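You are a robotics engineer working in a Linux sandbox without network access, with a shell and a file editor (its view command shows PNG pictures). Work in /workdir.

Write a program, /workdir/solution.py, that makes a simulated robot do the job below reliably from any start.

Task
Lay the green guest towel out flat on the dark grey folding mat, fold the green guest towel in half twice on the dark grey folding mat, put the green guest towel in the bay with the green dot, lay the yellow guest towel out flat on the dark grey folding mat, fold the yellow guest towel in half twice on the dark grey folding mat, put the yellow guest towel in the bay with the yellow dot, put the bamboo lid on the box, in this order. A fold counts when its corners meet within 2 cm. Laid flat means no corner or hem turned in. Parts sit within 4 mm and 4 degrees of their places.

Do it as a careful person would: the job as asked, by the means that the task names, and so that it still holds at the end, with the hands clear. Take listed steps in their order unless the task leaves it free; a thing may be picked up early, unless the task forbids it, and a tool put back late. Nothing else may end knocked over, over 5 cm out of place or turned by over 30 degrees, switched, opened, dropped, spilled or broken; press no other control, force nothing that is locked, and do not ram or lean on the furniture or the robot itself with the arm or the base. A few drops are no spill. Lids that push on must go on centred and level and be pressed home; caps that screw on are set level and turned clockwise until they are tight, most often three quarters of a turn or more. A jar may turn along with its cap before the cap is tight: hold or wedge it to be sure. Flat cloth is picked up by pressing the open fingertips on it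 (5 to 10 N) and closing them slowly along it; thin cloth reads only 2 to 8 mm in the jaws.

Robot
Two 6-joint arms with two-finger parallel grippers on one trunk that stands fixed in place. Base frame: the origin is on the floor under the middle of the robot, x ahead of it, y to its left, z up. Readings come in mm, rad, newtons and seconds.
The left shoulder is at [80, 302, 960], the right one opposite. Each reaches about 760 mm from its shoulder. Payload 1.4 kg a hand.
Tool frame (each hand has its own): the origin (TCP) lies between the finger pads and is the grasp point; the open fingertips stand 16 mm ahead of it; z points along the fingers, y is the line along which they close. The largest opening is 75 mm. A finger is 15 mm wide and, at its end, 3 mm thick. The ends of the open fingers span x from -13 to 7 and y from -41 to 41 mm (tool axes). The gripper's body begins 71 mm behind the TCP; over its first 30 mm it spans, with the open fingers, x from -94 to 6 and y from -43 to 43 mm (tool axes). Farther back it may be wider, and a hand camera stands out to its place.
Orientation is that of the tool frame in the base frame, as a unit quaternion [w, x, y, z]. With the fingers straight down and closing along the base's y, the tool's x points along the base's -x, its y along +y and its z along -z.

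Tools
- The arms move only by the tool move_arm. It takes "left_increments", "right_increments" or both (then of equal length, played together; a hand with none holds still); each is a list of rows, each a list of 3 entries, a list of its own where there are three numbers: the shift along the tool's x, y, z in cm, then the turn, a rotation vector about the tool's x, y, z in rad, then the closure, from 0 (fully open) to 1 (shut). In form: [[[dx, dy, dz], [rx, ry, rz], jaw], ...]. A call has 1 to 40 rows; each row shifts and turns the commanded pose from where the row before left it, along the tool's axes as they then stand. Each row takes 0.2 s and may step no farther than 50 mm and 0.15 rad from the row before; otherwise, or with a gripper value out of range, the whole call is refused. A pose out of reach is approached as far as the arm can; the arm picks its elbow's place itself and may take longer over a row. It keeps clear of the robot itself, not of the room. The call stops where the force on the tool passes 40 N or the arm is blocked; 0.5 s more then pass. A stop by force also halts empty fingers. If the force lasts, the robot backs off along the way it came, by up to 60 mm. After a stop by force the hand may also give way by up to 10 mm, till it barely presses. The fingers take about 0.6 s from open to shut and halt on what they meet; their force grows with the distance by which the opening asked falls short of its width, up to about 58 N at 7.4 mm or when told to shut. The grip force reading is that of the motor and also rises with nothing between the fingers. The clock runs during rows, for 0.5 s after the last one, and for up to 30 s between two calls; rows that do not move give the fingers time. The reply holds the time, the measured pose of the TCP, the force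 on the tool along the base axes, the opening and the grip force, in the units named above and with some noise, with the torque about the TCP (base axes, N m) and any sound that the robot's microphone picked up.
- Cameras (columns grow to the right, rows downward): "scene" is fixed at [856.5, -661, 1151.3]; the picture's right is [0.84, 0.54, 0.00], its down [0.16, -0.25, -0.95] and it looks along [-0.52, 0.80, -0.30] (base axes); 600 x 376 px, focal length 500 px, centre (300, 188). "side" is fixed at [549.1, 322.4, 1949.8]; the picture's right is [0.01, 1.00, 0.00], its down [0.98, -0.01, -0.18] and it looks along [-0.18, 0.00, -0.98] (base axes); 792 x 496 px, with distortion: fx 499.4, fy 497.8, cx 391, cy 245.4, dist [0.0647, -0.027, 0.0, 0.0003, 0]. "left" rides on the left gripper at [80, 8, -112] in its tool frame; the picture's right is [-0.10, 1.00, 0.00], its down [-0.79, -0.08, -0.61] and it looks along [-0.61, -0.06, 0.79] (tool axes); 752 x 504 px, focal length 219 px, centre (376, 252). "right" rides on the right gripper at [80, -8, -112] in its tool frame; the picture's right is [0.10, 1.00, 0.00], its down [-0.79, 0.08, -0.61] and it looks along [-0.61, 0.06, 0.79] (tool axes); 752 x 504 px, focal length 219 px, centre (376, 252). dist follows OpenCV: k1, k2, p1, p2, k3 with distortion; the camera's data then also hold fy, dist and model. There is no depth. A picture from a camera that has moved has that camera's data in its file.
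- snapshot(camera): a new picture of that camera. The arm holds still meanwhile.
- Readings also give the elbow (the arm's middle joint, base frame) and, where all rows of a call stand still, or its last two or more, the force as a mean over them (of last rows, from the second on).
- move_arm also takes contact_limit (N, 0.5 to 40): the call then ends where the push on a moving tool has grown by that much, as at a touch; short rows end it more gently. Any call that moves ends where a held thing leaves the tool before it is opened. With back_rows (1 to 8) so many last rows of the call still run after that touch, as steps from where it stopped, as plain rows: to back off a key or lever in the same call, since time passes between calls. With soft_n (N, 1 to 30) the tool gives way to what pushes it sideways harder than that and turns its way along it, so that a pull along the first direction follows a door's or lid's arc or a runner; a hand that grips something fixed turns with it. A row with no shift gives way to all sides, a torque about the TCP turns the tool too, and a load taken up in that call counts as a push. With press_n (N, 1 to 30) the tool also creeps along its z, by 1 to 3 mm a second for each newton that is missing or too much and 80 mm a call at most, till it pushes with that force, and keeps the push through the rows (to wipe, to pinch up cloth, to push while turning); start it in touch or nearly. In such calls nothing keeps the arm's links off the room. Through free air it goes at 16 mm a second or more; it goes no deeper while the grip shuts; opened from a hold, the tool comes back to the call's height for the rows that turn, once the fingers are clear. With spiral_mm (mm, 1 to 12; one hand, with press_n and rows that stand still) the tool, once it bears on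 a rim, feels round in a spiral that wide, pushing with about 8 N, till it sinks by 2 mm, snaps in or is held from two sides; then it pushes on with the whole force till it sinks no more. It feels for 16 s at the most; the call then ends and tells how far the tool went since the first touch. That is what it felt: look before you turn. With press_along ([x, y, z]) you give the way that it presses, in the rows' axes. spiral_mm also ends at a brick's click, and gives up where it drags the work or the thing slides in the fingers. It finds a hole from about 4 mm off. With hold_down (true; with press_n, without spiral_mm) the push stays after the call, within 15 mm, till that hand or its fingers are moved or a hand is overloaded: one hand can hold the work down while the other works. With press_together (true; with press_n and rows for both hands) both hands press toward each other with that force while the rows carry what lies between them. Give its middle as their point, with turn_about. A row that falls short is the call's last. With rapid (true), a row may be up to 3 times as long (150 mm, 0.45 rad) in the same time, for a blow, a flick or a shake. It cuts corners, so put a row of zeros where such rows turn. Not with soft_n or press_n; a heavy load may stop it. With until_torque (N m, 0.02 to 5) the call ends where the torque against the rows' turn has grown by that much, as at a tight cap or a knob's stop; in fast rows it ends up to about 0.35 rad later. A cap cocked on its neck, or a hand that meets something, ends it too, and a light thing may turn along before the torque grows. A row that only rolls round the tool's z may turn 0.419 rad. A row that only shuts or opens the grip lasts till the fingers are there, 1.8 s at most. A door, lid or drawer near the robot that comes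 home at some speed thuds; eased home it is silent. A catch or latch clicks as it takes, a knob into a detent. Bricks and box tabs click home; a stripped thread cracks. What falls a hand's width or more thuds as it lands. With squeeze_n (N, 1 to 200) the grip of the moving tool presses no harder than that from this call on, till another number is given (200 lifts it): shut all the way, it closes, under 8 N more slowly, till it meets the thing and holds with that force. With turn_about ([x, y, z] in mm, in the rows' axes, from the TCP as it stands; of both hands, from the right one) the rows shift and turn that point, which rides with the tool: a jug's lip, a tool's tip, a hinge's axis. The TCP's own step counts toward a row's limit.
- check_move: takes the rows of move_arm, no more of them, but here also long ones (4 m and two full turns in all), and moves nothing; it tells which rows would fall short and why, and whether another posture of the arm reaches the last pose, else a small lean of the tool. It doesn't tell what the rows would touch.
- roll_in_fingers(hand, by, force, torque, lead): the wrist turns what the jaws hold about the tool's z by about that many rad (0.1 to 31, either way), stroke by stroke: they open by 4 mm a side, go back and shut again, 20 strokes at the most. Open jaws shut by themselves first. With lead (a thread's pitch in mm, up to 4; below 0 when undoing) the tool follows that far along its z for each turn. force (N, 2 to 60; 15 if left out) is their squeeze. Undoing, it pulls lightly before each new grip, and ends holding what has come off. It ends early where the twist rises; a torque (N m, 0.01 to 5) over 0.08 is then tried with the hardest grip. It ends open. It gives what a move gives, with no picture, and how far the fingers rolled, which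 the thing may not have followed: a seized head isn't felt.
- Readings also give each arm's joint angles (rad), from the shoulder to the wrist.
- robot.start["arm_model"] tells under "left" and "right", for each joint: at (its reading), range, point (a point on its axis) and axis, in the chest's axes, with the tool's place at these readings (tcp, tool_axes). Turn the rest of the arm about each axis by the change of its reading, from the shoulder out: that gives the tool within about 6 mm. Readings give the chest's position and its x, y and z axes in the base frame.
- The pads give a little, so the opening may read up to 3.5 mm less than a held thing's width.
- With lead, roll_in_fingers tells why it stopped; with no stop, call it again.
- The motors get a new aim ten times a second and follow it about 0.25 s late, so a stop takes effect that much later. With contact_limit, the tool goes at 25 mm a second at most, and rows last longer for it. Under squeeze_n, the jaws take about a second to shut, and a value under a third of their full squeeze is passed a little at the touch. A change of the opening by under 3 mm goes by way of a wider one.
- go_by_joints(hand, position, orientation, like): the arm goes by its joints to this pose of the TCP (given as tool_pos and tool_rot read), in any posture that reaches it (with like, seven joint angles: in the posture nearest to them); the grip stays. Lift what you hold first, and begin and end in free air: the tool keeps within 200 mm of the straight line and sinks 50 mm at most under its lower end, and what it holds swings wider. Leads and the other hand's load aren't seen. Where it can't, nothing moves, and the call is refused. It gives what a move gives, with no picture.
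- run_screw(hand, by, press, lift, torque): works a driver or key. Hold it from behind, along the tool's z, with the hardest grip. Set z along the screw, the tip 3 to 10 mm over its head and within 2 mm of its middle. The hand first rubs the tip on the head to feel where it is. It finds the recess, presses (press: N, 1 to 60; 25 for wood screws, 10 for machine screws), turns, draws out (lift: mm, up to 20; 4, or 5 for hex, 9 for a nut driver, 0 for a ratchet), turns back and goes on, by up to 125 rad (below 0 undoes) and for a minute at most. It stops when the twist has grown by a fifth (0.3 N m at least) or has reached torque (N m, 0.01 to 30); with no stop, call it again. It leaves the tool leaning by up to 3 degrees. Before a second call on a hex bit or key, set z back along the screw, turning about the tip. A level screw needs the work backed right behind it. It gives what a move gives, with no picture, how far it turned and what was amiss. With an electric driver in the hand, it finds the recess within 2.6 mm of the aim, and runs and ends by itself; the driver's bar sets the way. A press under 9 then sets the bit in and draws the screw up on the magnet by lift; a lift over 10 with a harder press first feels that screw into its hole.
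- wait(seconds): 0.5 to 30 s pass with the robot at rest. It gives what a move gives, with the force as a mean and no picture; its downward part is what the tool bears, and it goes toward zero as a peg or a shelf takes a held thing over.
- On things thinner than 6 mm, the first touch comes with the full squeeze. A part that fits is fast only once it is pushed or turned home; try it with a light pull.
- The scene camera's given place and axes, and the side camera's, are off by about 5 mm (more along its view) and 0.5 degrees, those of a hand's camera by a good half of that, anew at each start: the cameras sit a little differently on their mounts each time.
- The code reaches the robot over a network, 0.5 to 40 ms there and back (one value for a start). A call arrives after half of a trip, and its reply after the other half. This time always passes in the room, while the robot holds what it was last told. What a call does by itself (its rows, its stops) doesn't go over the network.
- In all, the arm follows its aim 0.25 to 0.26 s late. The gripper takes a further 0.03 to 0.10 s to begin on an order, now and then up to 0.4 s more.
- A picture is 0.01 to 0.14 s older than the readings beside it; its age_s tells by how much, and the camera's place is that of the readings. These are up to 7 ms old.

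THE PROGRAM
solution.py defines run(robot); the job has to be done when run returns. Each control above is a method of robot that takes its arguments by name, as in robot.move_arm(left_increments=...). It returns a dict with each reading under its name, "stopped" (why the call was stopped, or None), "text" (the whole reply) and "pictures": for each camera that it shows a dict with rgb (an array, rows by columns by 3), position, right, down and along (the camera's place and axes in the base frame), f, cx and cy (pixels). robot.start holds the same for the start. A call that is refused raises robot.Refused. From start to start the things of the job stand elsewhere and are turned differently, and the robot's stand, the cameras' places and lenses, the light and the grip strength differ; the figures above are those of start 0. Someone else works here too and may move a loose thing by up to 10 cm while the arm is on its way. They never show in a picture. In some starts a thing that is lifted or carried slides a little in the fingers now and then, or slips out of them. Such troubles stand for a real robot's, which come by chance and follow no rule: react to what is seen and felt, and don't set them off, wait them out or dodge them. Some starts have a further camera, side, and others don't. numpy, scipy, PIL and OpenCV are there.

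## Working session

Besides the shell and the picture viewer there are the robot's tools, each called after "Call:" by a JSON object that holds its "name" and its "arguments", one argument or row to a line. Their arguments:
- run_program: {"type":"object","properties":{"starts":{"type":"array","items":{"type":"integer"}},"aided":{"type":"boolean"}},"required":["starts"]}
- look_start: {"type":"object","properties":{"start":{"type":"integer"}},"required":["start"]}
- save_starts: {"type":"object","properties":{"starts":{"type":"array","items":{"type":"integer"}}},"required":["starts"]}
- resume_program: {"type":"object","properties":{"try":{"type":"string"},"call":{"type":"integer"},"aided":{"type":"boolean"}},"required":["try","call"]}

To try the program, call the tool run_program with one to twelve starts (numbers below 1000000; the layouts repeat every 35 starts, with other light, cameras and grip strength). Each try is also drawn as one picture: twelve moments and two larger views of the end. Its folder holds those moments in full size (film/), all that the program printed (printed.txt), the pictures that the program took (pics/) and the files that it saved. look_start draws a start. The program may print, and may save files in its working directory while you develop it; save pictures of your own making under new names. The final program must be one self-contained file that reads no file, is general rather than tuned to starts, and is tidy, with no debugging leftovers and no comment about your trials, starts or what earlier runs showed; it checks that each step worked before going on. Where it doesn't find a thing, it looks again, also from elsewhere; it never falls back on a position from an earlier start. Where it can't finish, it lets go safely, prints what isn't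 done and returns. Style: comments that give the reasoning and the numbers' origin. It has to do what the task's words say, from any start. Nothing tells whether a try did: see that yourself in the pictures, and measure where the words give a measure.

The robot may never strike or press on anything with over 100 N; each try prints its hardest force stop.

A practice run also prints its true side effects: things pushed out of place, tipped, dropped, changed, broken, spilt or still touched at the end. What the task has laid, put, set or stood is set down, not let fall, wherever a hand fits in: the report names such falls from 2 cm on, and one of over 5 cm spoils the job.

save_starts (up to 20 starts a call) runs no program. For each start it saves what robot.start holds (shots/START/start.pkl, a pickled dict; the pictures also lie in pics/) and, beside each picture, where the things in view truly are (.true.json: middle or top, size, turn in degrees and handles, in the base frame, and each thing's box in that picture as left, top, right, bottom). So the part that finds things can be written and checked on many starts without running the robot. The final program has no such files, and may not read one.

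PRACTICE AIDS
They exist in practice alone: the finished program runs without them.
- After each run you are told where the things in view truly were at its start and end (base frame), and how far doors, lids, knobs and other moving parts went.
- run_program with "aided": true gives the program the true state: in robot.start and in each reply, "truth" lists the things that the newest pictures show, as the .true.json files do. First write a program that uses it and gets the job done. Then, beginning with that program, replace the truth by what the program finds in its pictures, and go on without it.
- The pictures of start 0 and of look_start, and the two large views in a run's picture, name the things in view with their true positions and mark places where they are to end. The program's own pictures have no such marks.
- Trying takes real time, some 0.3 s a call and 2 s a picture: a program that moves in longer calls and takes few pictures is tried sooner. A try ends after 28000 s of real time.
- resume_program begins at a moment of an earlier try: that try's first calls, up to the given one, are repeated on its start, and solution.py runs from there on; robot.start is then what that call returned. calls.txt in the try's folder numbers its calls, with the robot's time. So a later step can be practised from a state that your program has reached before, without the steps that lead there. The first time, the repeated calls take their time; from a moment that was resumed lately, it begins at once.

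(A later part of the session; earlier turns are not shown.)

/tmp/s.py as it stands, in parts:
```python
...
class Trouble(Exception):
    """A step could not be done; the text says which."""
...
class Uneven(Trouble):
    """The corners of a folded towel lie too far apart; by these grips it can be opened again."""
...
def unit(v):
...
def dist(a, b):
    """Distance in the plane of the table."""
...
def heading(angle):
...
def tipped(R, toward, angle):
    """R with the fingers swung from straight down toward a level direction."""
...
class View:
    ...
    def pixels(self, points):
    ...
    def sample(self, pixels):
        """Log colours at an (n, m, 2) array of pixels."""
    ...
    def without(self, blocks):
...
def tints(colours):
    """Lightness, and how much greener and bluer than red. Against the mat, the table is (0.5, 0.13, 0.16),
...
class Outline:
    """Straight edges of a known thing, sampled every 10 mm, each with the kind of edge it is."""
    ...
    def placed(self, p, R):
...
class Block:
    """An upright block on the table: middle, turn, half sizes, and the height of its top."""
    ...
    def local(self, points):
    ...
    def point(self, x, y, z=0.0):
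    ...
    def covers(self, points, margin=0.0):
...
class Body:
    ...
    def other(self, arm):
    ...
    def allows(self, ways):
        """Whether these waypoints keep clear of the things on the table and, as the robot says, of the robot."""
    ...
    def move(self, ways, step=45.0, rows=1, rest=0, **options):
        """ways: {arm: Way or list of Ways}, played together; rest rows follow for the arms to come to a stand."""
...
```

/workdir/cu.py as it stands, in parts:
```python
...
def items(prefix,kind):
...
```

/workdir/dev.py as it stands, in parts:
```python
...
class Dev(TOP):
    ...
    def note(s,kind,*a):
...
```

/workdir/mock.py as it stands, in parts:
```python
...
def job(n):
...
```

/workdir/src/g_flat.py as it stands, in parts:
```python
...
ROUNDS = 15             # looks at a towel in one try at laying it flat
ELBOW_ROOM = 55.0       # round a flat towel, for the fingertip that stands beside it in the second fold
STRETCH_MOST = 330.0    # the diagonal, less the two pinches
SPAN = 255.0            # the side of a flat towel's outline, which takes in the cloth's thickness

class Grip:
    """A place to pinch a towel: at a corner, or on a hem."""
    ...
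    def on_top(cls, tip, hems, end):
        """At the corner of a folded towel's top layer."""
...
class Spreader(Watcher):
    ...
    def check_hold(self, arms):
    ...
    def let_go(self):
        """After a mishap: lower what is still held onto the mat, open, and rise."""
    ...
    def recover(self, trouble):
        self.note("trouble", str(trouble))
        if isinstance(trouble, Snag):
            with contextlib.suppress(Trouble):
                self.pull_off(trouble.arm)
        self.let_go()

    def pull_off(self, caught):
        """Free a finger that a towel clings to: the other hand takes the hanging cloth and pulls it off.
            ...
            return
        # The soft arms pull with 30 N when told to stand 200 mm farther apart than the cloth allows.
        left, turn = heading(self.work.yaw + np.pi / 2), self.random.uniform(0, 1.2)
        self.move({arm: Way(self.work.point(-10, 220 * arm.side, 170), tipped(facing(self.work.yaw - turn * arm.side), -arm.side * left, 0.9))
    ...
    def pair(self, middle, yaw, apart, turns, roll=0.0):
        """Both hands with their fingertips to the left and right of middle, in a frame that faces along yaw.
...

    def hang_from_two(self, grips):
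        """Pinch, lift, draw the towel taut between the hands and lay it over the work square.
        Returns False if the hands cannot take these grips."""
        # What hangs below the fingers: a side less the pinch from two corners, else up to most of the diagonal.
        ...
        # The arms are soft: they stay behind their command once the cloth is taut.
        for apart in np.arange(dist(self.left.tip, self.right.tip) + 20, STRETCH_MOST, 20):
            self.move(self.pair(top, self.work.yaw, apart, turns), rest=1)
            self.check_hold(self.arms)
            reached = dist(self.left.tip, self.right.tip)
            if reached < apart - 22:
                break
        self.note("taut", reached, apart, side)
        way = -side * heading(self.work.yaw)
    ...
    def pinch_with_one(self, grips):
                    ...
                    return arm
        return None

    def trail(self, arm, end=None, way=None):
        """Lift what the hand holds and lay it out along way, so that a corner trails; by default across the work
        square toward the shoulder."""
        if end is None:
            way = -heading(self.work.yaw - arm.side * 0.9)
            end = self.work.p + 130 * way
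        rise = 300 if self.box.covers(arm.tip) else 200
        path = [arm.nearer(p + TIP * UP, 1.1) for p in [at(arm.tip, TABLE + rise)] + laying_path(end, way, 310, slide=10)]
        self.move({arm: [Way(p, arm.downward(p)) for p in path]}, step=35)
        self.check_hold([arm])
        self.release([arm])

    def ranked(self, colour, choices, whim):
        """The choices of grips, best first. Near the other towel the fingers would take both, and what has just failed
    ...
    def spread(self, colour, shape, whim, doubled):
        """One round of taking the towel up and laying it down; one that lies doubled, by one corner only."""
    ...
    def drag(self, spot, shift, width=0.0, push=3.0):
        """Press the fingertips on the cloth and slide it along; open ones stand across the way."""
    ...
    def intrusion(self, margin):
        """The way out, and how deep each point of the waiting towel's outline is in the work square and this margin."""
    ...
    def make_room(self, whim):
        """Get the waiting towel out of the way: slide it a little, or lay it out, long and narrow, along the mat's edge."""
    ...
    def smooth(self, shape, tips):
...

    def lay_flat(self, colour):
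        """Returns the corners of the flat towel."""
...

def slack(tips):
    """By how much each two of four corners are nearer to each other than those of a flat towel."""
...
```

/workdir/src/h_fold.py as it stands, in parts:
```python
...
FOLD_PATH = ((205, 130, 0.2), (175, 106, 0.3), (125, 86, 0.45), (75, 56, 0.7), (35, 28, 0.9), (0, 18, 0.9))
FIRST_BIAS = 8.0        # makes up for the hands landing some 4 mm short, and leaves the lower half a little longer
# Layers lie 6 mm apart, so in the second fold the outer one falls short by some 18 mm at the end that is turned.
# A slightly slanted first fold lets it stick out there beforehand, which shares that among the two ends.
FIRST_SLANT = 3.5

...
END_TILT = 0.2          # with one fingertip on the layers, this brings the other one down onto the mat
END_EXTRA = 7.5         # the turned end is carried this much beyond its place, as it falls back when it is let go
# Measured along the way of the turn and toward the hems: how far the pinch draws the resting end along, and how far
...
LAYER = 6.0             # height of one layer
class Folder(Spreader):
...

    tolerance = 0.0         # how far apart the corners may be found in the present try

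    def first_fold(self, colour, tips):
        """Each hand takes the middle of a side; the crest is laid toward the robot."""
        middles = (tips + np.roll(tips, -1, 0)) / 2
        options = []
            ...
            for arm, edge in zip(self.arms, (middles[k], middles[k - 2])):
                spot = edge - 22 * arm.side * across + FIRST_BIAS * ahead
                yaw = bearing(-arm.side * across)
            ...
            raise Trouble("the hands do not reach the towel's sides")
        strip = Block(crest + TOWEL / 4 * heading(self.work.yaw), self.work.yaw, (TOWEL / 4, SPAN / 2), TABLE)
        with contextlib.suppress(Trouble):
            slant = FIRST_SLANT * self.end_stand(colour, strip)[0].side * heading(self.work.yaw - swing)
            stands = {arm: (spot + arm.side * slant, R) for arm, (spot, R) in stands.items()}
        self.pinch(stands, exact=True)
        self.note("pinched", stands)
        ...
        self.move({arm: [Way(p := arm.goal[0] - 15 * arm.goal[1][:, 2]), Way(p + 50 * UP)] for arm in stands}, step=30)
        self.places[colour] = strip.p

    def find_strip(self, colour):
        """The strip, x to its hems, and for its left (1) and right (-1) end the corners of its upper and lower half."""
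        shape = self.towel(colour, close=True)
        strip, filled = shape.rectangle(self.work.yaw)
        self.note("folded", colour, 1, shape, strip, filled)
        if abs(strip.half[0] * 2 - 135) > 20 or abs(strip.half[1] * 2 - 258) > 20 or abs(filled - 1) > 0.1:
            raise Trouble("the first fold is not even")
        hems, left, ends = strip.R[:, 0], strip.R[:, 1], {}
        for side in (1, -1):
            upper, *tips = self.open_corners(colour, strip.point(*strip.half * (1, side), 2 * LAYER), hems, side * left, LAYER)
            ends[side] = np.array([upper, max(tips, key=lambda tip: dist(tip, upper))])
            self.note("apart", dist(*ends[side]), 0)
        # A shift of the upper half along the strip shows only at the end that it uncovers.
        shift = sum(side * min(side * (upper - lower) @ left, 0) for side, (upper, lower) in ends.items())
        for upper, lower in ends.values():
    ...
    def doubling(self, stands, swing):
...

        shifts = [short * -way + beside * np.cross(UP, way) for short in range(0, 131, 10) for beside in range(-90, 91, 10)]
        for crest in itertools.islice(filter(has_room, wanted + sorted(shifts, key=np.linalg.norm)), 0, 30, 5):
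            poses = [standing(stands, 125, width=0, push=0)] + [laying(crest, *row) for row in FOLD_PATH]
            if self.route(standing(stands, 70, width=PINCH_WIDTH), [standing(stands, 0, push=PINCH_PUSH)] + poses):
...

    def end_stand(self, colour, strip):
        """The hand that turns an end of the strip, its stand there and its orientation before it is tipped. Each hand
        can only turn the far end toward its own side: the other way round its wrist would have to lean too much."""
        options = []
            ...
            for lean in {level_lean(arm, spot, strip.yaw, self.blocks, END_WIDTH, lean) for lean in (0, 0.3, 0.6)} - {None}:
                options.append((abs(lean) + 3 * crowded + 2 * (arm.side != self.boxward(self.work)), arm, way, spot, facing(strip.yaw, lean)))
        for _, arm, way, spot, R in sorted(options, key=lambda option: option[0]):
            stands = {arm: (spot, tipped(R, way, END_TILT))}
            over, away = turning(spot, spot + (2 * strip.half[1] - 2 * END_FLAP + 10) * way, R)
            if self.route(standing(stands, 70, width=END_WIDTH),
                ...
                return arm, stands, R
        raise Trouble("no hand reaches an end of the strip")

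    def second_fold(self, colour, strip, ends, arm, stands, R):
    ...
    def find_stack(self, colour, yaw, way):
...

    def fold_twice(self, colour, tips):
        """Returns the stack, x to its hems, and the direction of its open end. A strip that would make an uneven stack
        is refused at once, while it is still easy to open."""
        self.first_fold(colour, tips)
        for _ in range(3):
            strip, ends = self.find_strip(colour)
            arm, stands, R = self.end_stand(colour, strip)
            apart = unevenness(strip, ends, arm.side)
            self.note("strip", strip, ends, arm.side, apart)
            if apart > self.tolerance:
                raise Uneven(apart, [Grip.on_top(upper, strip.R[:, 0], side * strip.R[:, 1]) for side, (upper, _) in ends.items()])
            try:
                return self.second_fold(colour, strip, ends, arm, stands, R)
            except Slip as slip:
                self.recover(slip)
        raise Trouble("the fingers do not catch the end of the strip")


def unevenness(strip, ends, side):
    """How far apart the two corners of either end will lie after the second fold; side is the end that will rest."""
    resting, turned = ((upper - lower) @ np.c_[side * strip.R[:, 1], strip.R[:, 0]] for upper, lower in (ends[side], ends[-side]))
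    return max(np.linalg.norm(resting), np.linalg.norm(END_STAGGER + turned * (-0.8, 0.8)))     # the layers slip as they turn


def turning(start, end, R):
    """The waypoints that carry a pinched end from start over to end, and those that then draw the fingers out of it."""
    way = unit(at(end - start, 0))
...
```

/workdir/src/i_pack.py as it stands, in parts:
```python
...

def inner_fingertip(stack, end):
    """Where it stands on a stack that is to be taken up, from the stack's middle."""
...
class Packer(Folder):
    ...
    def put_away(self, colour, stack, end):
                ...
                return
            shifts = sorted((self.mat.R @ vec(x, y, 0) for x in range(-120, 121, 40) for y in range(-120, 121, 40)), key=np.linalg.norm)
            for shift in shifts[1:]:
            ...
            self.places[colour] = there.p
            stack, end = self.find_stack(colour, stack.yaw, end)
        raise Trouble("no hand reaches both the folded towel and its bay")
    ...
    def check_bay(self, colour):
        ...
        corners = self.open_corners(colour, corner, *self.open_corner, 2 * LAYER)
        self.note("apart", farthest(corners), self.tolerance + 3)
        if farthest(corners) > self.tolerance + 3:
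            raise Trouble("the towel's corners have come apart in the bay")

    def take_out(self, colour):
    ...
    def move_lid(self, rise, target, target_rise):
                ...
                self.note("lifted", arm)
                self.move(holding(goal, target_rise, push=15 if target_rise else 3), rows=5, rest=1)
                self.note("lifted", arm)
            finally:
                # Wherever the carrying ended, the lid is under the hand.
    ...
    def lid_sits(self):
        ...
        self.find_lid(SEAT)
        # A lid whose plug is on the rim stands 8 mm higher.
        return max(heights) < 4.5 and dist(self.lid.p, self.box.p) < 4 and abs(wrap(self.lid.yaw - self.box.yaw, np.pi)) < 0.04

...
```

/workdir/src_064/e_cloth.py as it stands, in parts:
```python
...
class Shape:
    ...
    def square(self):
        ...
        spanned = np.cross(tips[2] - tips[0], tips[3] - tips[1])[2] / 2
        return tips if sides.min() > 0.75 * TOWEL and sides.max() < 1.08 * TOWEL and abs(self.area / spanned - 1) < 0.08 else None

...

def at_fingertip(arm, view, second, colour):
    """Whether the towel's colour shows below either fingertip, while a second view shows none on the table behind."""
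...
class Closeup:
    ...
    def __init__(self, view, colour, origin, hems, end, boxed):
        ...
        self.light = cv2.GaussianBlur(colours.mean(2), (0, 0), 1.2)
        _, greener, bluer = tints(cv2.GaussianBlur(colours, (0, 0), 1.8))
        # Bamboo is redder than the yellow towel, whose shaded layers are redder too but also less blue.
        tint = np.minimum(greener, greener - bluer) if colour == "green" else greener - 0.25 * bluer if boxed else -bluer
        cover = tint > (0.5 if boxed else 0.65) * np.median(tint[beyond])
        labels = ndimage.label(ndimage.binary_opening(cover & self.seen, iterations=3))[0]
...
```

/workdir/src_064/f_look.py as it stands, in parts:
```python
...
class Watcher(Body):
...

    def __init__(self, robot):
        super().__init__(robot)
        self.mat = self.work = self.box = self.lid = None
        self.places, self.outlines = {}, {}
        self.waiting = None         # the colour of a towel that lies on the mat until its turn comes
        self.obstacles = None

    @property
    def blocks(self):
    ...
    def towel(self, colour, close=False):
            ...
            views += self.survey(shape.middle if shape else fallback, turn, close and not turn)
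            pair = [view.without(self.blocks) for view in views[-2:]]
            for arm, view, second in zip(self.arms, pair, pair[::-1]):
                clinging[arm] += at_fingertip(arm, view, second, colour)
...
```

```bash
cd /workdir && cp -r src src_065 && python - <<'E'
import re
def sub(f,a,b,n=1):
    s=open('src/'+f).read(); assert s.count(a)==n,(f,a,s.count(a)); open('src/'+f,'w').write(s.replace(a,b))
# --- snags
sub('f_look.py','''            pair = [view.without(self.blocks) for view in views[-2:]]
''','''            pair = [view.without(self.blocks if colour == "yellow" else ()) for view in views[-2:]]     # bamboo looks yellow
''')
sub('g_flat.py','''        self.note("trouble", str(trouble))
        if isinstance(trouble, Snag):
            with contextlib.suppress(Trouble):
                self.pull_off(trouble.arm)
        self.let_go()
''','''        """A towel that is not on the table may hang from either hand, unseen in front of the box."""
        self.note("trouble", str(trouble))
        for arm in self.arms if isinstance(trouble, Lost) else [trouble.arm] if isinstance(trouble, Snag) else []:
            with contextlib.suppress(Trouble):
                self.pull_off(arm)
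            self.let_go()
        if not isinstance(trouble, (Lost, Snag)):
            self.let_go()
''')
# --- flat
sub('g_flat.py','''    def hang_from_two(self, grips):
        """Pinch, lift, draw the towel taut between the hands and lay it over the work square.
        Returns False if the hands cannot take these grips."""''','''    def hang_from_two(self, grips, tug=0.0):
        """Pinch, lift, draw the towel taut between the hands and lay it over the work square; a hem that stays short is
        pulled with tug (N). Returns False if the hands cannot take these grips."""''')
sub('g_flat.py','''        for apart in np.arange(dist(self.left.tip, self.right.tip) + 20, STRETCH_MOST, 20):
            self.move(self.pair(top, self.work.yaw, apart, turns), rest=1)
            self.check_hold(self.arms)
            reached = dist(self.left.tip, self.right.tip)
            if reached < apart - 22:
                break
''','''        for apart in np.arange(dist(self.left.tip, self.right.tip) + 20, STRETCH_MOST + tug * SPRING, 20):
            self.move(self.pair(top, self.work.yaw, apart, turns), rest=1)
            self.check_hold(self.arms)
            reached = dist(self.left.tip, self.right.tip)
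            if apart - reached > 22 + tug * SPRING * (reached < 205):
                break
''')
sub('g_flat.py','''SPAN = 255.0 ''','''SPRING = 7.0            # mm by which the two arms stay behind their commands for each newton of pull between them
SPAN = 255.0 ''')
sub('g_flat.py','''        # The soft arms pull with 30 N when told to stand 200 mm farther apart than the cloth allows.
''','''        # Told to stand some 200 mm farther apart than the cloth allows, the arms pull with 30 N.
''')
s=open('src/g_flat.py').read()
a=s.index('    def lay_flat(self, colour):'); b=s.index('def slack(tips):')
s=s[:a]+'''    def unpucker(self, shape, tips, tug):
        """Take the two corners of the shortest hem and pull it straight. False if they are out of reach."""
        k = np.linalg.norm(tips - np.roll(tips, 1, 0), axis=1).argmin()
        self.note("unpucker", tug)
        return self.hang_from_two([Grip(tip + 33 * inward, inward, True) for tip in tips[[k - 1, k]]
                                   for inward in [unit(shape.middle - tip)]], tug)

    def centre(self, shape, tips):
        """Slide an open towel into the work square if it is far from it, off the mat or too near the box; else False.
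        One that lies askew is wider than the square, and goes so much farther in."""
        way = self.work.p - shape.middle
        corners, room = self.mat.local(tips + way)[:, :2], self.mat.half - 14
        way = way - self.mat.R[:, :2] @ (np.maximum(corners.max(0) - room, 0) + np.minimum(corners.min(0) + room, 0))
        if np.linalg.norm(way) < (65 if self.mat.covers(tips).all() and self.box.gap(tips) > 20 else 8):
            return False
        # Pulled by its leading edge, it stays flat.
        self.drag(shape.middle + 90 * unit(way), unit(way) * np.clip(np.linalg.norm(way), 20, 90), OPEN)
        return True

    def lay_flat(self, colour):
        """Returns the corners of the flat towel."""
        areas, slacks, clearings, tugs = [], [], 0, itertools.cycle((8, 16, 25))
        for _ in range(ROUNDS):
            try:
                shape = self.towel(colour)
                tips = shape.square()
                self.note("shape", colour, shape, tips)
                margin = ELBOW_ROOM if tips is not None or not areas else 10
                if clearings < 5 and self.intrusion(margin)[1].max(initial=0) > 10:
                    clearings += 1
                    self.make_room(0.1 * clearings)
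                    continue
                if tips is not None:
                    if self.centre(shape, tips):
                        continue
                    slacks.append(slack(tips).sum())
                    gaining = len(slacks) < 3 or slacks[-1] < 0.7 * slacks[-3]
                    if slack(tips).max() < (6 if gaining else 10):
                        return tips
                    if gaining:
                        self.smooth(shape, tips)
                        continue
                slacks, self.places[colour] = [], self.work.p
                if tips is not None and self.unpucker(shape, tips, next(tugs)):
                    continue
                # Pinched through both layers, a towel that lies doubled is laid down doubled again and again.
                areas.append(shape.area / TOWEL ** 2)
                doubled = (len(areas) >= 3 and np.ptp(areas[-3:]) < 0.07 and areas[-1] < 0.7) or shape.folded()
                self.spread(colour, shape, min(0.06 * len(areas), 0.6), doubled)
            except Lost:
                raise
            except Trouble as trouble:
                self.recover(trouble)
        raise Trouble(f"the {colour} towel does not lie flat")


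'''+s[b:]
open('src/g_flat.py','w').write(s)
sub('e_cloth.py','sides.min() > 0.75 * TOWEL','sides.min() > 0.8 * TOWEL')
# --- folds
sub('h_fold.py','''FIRST_BIAS = 8.0        # makes up for the hands landing some 4 mm short, and leaves the lower half a little longer''','''FIRST_BIAS = 7.0        # makes up for the hands landing some 4 mm short, and leaves the lower half a little longer''')
sub('h_fold.py','FIRST_SLANT = 3.5','FIRST_SLANT = 4.0')
sub('h_fold.py','END_EXTRA = 7.5         # the turned end is carried this much beyond its place, as it falls back when it is let go',
 'END_EXTRA = 11.5        # the turned end goes this much beyond its place: it falls back when let go, and again in the bay\nEND_ROOM = 44.0         # between the strip and the box, for the fingers to leave the turned end')
sub('h_fold.py','''    def first_fold(self, colour, tips):
        """Each hand takes the middle of a side; the crest is laid toward the robot."""
''','''    def __init__(self, robot):
        super().__init__(robot)
        self.aims = dict.fromkeys(self.arms, FIRST_BIAS)        # how far beyond the middle of its side each hand pinches

    def first_fold(self, colour, tips):
        """Each hand takes the middle of a side; the crest is laid toward the robot. Returns the side (1: left) toward
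        which the second fold is to go."""
''')
sub('h_fold.py','edge - 22 * arm.side * across + FIRST_BIAS * ahead','edge - 22 * arm.side * across + self.aims[arm] * ahead')
sub('h_fold.py','''        strip = Block(crest + TOWEL / 4 * heading(self.work.yaw), self.work.yaw, (TOWEL / 4, SPAN / 2), TABLE)
        with contextlib.suppress(Trouble):
            slant = FIRST_SLANT * self.end_stand(colour, strip)[0].side * heading(self.work.yaw - swing)
            stands = {arm: (spot + arm.side * slant, R) for arm, (spot, R) in stands.items()}
''','''        strip, side = self.strip_at(crest), self.boxward(self.work)
        if stand := self.end_stand(colour, strip, side):
            side = stand[0].side
        slant = FIRST_SLANT * side * heading(self.work.yaw - swing)
        stands = {arm: (spot + arm.side * slant, R) for arm, (spot, R) in stands.items()}
''')
sub('h_fold.py','''        self.places[colour] = strip.p

    def find_strip''','''        self.places[colour] = strip.p
        return side

    def strip_at(self, crest):
        return Block(crest + TOWEL / 4 * heading(self.work.yaw), self.work.yaw, (TOWEL / 4, SPAN / 2), TABLE)

    def correct_aims(self, strip, ends, side):
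        """Each hand misses by much the same from fold to fold. A pinch 1 mm farther on shortens the upper half by 2 mm
        at that end; 0.7 of what exceeds the scatter of 3 mm is made up for."""
        for arm in self.arms:
            upper, lower = ends[arm.side]
            miss = (upper - lower) @ strip.R[:, 0] + 2 * (1 + FIRST_SLANT * side * arm.side)
            self.aims[arm] = np.clip(self.aims[arm] + 0.35 * (miss - np.clip(miss, -3, 3)), FIRST_BIAS - 10, FIRST_BIAS + 10)
        self.note("aims", *map(float, self.aims.values()))

    def find_strip''')
sub('h_fold.py','''        shifts = [short * -way + beside * np.cross(UP, way) for short in range(0, 131, 10) for beside in range(-90, 91, 10)]
        for crest in itertools.islice(filter(has_room, wanted + sorted(shifts, key=np.linalg.norm)), 0, 30, 5):
''','''        def cost(crest):
            return dist(crest, wanted) + 10 * max(0, END_ROOM - self.box.gap(self.strip_at(crest).corners()))

        crests = [wanted - short * way + beside * np.cross(UP, way) for short in range(0, 131, 10) for beside in range(-90, 91, 10)]
        for crest in itertools.islice(filter(has_room, sorted(crests, key=cost)), 0, 30, 5):
''')
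sub('h_fold.py','''    def end_stand(self, colour, strip):
        """The hand that turns an end of the strip, its stand there and its orientation before it is tipped. Each hand
        can only turn the far end toward its own side: the other way round its wrist would have to lean too much."""''','''    def end_stand(self, colour, strip, side):
        """The hand that turns an end of the strip, by choice that of this side, its stand there and its orientation before
        it is tipped; None if neither can. Each hand can only turn the far end toward its own side: the other way round
        its wrist would have to lean too much."""''')
sub('h_fold.py','2 * (arm.side != self.boxward(self.work))','2 * (arm.side != side)')
sub('h_fold.py','(2 * strip.half[1] - 2 * END_FLAP + 10) * way','(2 * strip.half[1] - 2 * END_FLAP + END_EXTRA + 2) * way')
sub('h_fold.py','''        raise Trouble("no hand reaches an end of the strip")
''','''        return None

    def slide(self, colour, block, serves):
        """Slide a folded towel to the nearest place on the mat that serves."""
        shifts = sorted((self.mat.R @ vec(x, y, 0) for x in range(-120, 121, 30) for y in range(-120, 121, 30)), key=np.linalg.norm)
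        for shift in shifts[1:]:
            there = Block(block.p + shift, block.yaw, block.half, TABLE)
            if self.mat.covers(there.corners()).all() and self.apart_from_other(colour, there.p) > 100 and serves(there):
                self.note("slide", shift)
                edge = 1 / np.abs(block.local(block.p + unit(shift))[:2] / block.half).max()
                self.drag(block.p + (edge - 45) * unit(shift), shift + 10 * unit(shift), 50, 5)
                self.places[colour] = there.p
                return
        raise Trouble("the hands cannot work on the folded towel anywhere near")
''')
s=open('src/h_fold.py').read()
a=s.index('    def fold_twice(self, colour, tips):'); b=s.index('def unevenness(')
s=s[:a]+'''    def fold_twice(self, colour, tips):
        """Returns the stack, x to its hems, and the direction of its open end. A strip that would make an uneven stack
        is refused at once, while it is still easy to open; the more have been refused in a row, the less is asked."""
        side = self.first_fold(colour, tips)
        for attempt in range(4):
            strip, ends = self.find_strip(colour)
            if not attempt:
                self.correct_aims(strip, ends, side)
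            stand = self.end_stand(colour, strip, side)
            if stand is None:
                self.slide(colour, strip, lambda there: self.end_stand(colour, there, side))
                continue
            apart = unevenness(strip, ends, stand[0].side)
            self.note("strip", strip, ends, stand[0].side, apart)
            if apart > self.tolerance - max(2.3 - self.refused, 0):
                self.refused += 1
                raise Uneven(apart, [Grip.on_top(upper, strip.R[:, 0], end * strip.R[:, 1]) for end, (upper, _) in ends.items()])
            try:
                self.refused = 0
                return self.second_fold(colour, strip, ends, *stand)
            except Slip as slip:
                self.recover(slip)
        raise Trouble("the fingers do not catch the end of the strip")


'''+s[b:]
open('src/h_fold.py','w').write(s)
sub('h_fold.py','''    tolerance = 0.0         # how far apart the corners may be found in the present try

    def __init__(self, robot):
        super().__init__(robot)
''','''    def __init__(self, robot):
        super().__init__(robot)
        self.tolerance = 0.0        # how far apart the corners may be found in the present try
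        self.refused = 0            # strips in a row
''')
# --- bay
s=open('src/i_pack.py').read()
a=s.index('            shifts = sorted((self.mat.R'); b=s.index('            stack, end = self.find_stack(colour, stack.yaw, end)')
s=s[:a]+'            self.slide(colour, stack, lambda there: self.stowing(colour, there, end))\n'+s[b:]
open('src/i_pack.py','w').write(s)
sub('i_pack.py','''        self.note("apart", farthest(corners), self.tolerance + 3)
        if farthest(corners) > self.tolerance + 3:
            raise Trouble("the towel's corners have come apart in the bay")
''','''        self.note("apart", farthest(corners), self.tolerance + 1.5)
        if farthest(corners) > self.tolerance + 1.5:
            raise Trouble("the towel's corners have come apart in the bay")
        if on_rim(self.survey(self.box.p), Block(self.bay(colour), self.box.yaw, (BAY, CASE[1]), BOX_TOP), colour):
            raise Trouble("a layer of the towel hangs over the rim of its bay")
''')
sub('i_pack.py','''def inner_fingertip(stack, end):''','''def on_rim(views, bay, colour):
    """Whether, in all views that show it, some stretch of the walls' top has the tint of the towel in the bay from one
    side to the other. On a scale from the wood (0) to the towel (1), bare walls stay under 0.2."""
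    rim = Outline(rectangle(*bay.half - WALL / 2, 0, BAMBOO_EDGE)).placed(at(bay.p, bay.top), bay.R)
    across, along = (axis[:, None, None] for axis in (np.cross(rim.along, UP), rim.along))
    band = rim.points[:, None, None] + across * np.arange(-6, 7, 1.5)[:, None, None] + along * np.linspace(-8, 8, 9)[:, None]
    middle = Map(Block(bay.p, bay.yaw, (25, 25), TABLE + 5 * LAYER), 5.0).points
    shares = []
    for view in views:
        tint, towel = (cloth_tint(view.sample(view.pixels(points)), colour) for points in (band.reshape(len(band), -1, 3), middle))
        tint = tint.reshape(band.shape[:3]).mean(2).min(1)
        if np.isfinite(tint).any() and np.isfinite(towel).any():
            shares.append((tint - np.nanmedian(tint)) / max(np.nanmedian(towel) - np.nanmedian(tint), 0.05))
    return bool(shares) and bool((np.fmin.reduce(shares) > 0.6).any())


def inner_fingertip(stack, end):''')
sub('e_cloth.py','''        _, greener, bluer = tints(cv2.GaussianBlur(colours, (0, 0), 1.8))
        # Bamboo is redder than the yellow towel, whose shaded layers are redder too but also less blue.
        tint = np.minimum(greener, greener - bluer) if colour == "green" else greener - 0.25 * bluer if boxed else -bluer
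''','''        tint = cloth_tint(cv2.GaussianBlur(colours, (0, 0), 1.8), colour, boxed)
''')
sub('e_cloth.py','''def at_fingertip(''','''def cloth_tint(colours, colour, boxed=True):
    """Higher for the towel than for the box or, if it is not boxed, the mat.
    Bamboo is redder than the yellow towel, whose shaded layers are redder too but also less blue."""
    _, greener, bluer = tints(colours)
    return np.minimum(greener, greener - bluer) if colour == "green" else greener - 0.25 * bluer if boxed else -bluer


def at_fingertip(''')
# --- lid
sub('i_pack.py','''                self.move(holding(goal, target_rise, push=15 if target_rise else 3), rows=5, rest=1)
                self.note("lifted", arm)
''','''                # The push bends the arm aside, so the plug goes in first. If one end of it stands on the rim, the knob
                # is 4 mm higher than when it is seated, and the lid is shifted until it drops in.
                for x, y in ((0, 0), (8, 0), (-8, 0), (0, 6), (0, -6)):
                    shifted_lid = Block(goal.point(x, y), goal.yaw, CASE, goal.top)
                    self.move(holding(shifted_lid, target_rise, push=2), rows=4)
                    if not target_rise:
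                        break
                    self.move(holding(shifted_lid, target_rise, push=15), rows=3, rest=1)
                    seated = arm.pose[0][2] < arm.goal[0][2]
                    self.note("lifted", arm)
                    self.move({arm: Way(push=0)}, rows=2)
                    if seated:
                        break
''')
sub('i_pack.py','''        # A lid whose plug is on the rim stands 8 mm higher.
        return max(heights) < 4.5 and dist(self.lid.p, self.box.p) < 4 and''','''        # Pressed, a seated lid reads 1 to 5 mm under its height; an end whose plug is on the rim, 7 mm more.
        # The plug centres a seated lid, so its place is checked only to within what both estimates may be off.
        return max(heights) < 1.5 and dist(self.lid.p, self.box.p) < 8 and''')
E
cat > t13.py <<'E'
from mock import *
import sys
from multiprocessing import Pool
def one(n):
  j=job(n); out=[]; j.robot.hold=4
  if j.box.local(j.mat.point(-100,0))[0]>0: j.box=Block(j.box.p,j.box.yaw+np.pi,CASE,BOX_TOP)
  for col in COLOURS:
    j.waiting='yellow' if col=='green' else None; j.work=j.choose_work(); r='%s w%s'%(col[0],j.mat.local(j.work.p)[:2].round().astype(int).tolist())
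    N,E=heading(j.work.yaw),heading(j.work.yaw+np.pi/2); j.robot.hold=4
    side=1
    try: side=j.first_fold(col,np.array([j.work.point(127*x,127*y) for x,y in((1,1),(-1,1),(-1,-1),(1,-1))]))
    except Trouble as t: r+=' F1:'+str(t)
    p=j.places.get(col,j.work.p); r+=' s%s side %d '%(j.work.local(p)[:2].round().astype(int).tolist(),side)
    j.reach({})
    for dx,dy in((0,0),(0,6),(0,-6),(10,0),(-10,0)):
        st=j.end_stand(col,Block(p+dx*N+dy*E,j.work.yaw,(65,129),TABLE),side); r+=st[0].name[0] if st else '-'
    out.append(r.ljust(48))
  return ' '.join([str(n).ljust(3),str(j.mat.p[:2].astype(int)).ljust(12),*out])
with Pool(2) as P: print('\n'.join(P.map(one,map(int,sys.argv[1:]))))
E
time python t13.py $(seq 0 34) 2>&1 | tail -40
```

```text
0   [431 368]    g w[40, -15] F1:the hands do not reach the towel's sides s[0, 0] side 1 lllll y w[-40, -105] F1:the hands do not reach the towel's sides s[0, 0] side 1 lllll
1   [465 -95]    g w[-40, 85] s[12, 0] side 1 lllll               y w[-40, 85] s[12, 0] side 1 lllll              
2   [415   5]    g w[10, 85] s[42, -20] side 1 lllll              y w[10, -5] s[12, 0] side 1 lllll               
3   [465 -95]    g w[-40, 85] s[12, 0] side 1 lllll               y w[-40, 85] s[12, 0] side 1 lllll              
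4   [465 -95]    g w[-40, 85] s[12, 0] side 1 lllll               y w[-40, 85] s[12, 0] side 1 lllll              
5   [415 -45]    g w[10, 85] s[12, -10] side 1 lllll              y w[10, 45] s[12, 0] side 1 lllll               
6   [415 -95]    g w[10, 85] s[12, 0] side 1 lllll                y w[10, 85] s[12, 0] side 1 lllll               
7   [465   5]    g w[-40, 85] s[42, -20] side 1 lllll             y w[-40, -5] s[12, 0] side 1 lllll              
8   [415 -45]    g w[10, 85] s[12, -10] side 1 lllll              y w[10, 45] s[12, 0] side 1 lllll               
9   [ 415 -145]  g w[10, 85] s[32, 10] side -1 r-rrr              y w[10, 85] s[32, 10] side -1 r-rrr             
10  [365 -95]    g w[40, 85] s[32, 0] side 1 lllll                y w[40, 85] s[32, 0] side 1 lllll               
11  [ 365 -145]  g w[40, 85] s[52, 10] side -1 r-rrr              y w[40, 85] s[52, 10] side -1 r-rrr             
12  [465 -45]    g w[-40, 85] s[12, -10] side 1 lllll             y w[-40, 45] s[12, 0] side 1 lllll              
13  [465   5]    g w[-40, 85] s[42, -20] side 1 lllll             y w[-40, -5] s[12, 0] side 1 lllll              
14  [365   5]    g w[40, 85] s[62, -20] side 1 lllll              y w[40, -5] s[32, 0] side 1 lllll               
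15  [365 -45]    g w[40, 85] s[32, -10] side 1 lllll              y w[40, 45] s[32, 0] side 1 lllll               
16  [ 465 -145]  g w[-40, 85] s[32, 10] side -1 r-rrr             y w[-40, 85] s[32, 10] side -1 r-rrr            
17  [415 -45]    g w[10, 85] s[12, -10] side 1 lllll              y w[10, 45] s[12, 0] side 1 lllll               
18  [465 -95]    g w[-40, 85] s[12, 0] side 1 lllll               y w[-40, 85] s[12, 0] side 1 lllll              
19  [465 -45]    g w[-40, 85] s[12, -10] side 1 lllll             y w[-40, 45] s[12, 0] side 1 lllll              
20  [515 -95]    g w[-40, 85] s[-38, 0] side 1 lllll              y w[-40, 85] s[-38, 0] side 1 lllll             
21  [ 465 -145]  g w[-40, 85] s[32, 10] side -1 r-rrr             y w[-40, 85] s[32, 10] side -1 r-rrr            
22  [ 415 -145]  g w[10, 85] s[32, 10] side -1 r-rrr              y w[10, 85] s[32, 10] side -1 r-rrr             
23  [465   5]    g w[-40, 85] s[42, -20] side 1 lllll             y w[-40, -5] s[12, 0] side 1 lllll              
24  [ 465 -145]  g w[-40, 85] s[32, 10] side -1 r-rrr             y w[-40, 85] s[32, 10] side -1 r-rrr            
25  [465   5]    g w[-40, 85] s[42, -20] side 1 lllll             y w[-40, -5] s[12, 0] side 1 lllll              
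26  [ 415 -145]  g w[10, 85] s[32, 10] side -1 r-rrr              y w[10, 85] s[32, 10] side -1 r-rrr             
27  [ 415 -145]  g w[10, 85] s[32, 10] side -1 r-rrr              y w[10, 85] s[32, 10] side -1 r-rrr             
28  [465 -95]    g w[-40, 85] s[12, 0] side 1 lllll               y w[-40, 85] s[12, 0] side 1 lllll              
29  [ 465 -145]  g w[-40, 85] s[32, 10] side -1 r-rrr             y w[-40, 85] s[32, 10] side -1 r-rrr            
30  [ 415 -145]  g w[10, 85] s[32, 10] side -1 r-rrr              y w[10, 85] s[32, 10] side -1 r-rrr             
31  [365 -45]    g w[40, 85] s[32, -10] side 1 lllll              y w[40, 45] s[32, 0] side 1 lllll               
32  [ 415 -145]  g w[10, 85] s[32, 10] side -1 r-rrr              y w[10, 85] s[32, 10] side -1 r-rrr             
33  [465 -95]    g w[-40, 85] s[12, 0] side 1 lllll               y w[-40, 85] s[12, 0] side 1 lllll              
34  [465 -45]    g w[-40, 85] s[12, -10] side 1 lllll             y w[-40, 45] s[12, 0] side 1 lllll              
real	1m41.037s
user	2m51.642s
sys	0m0.371s
```

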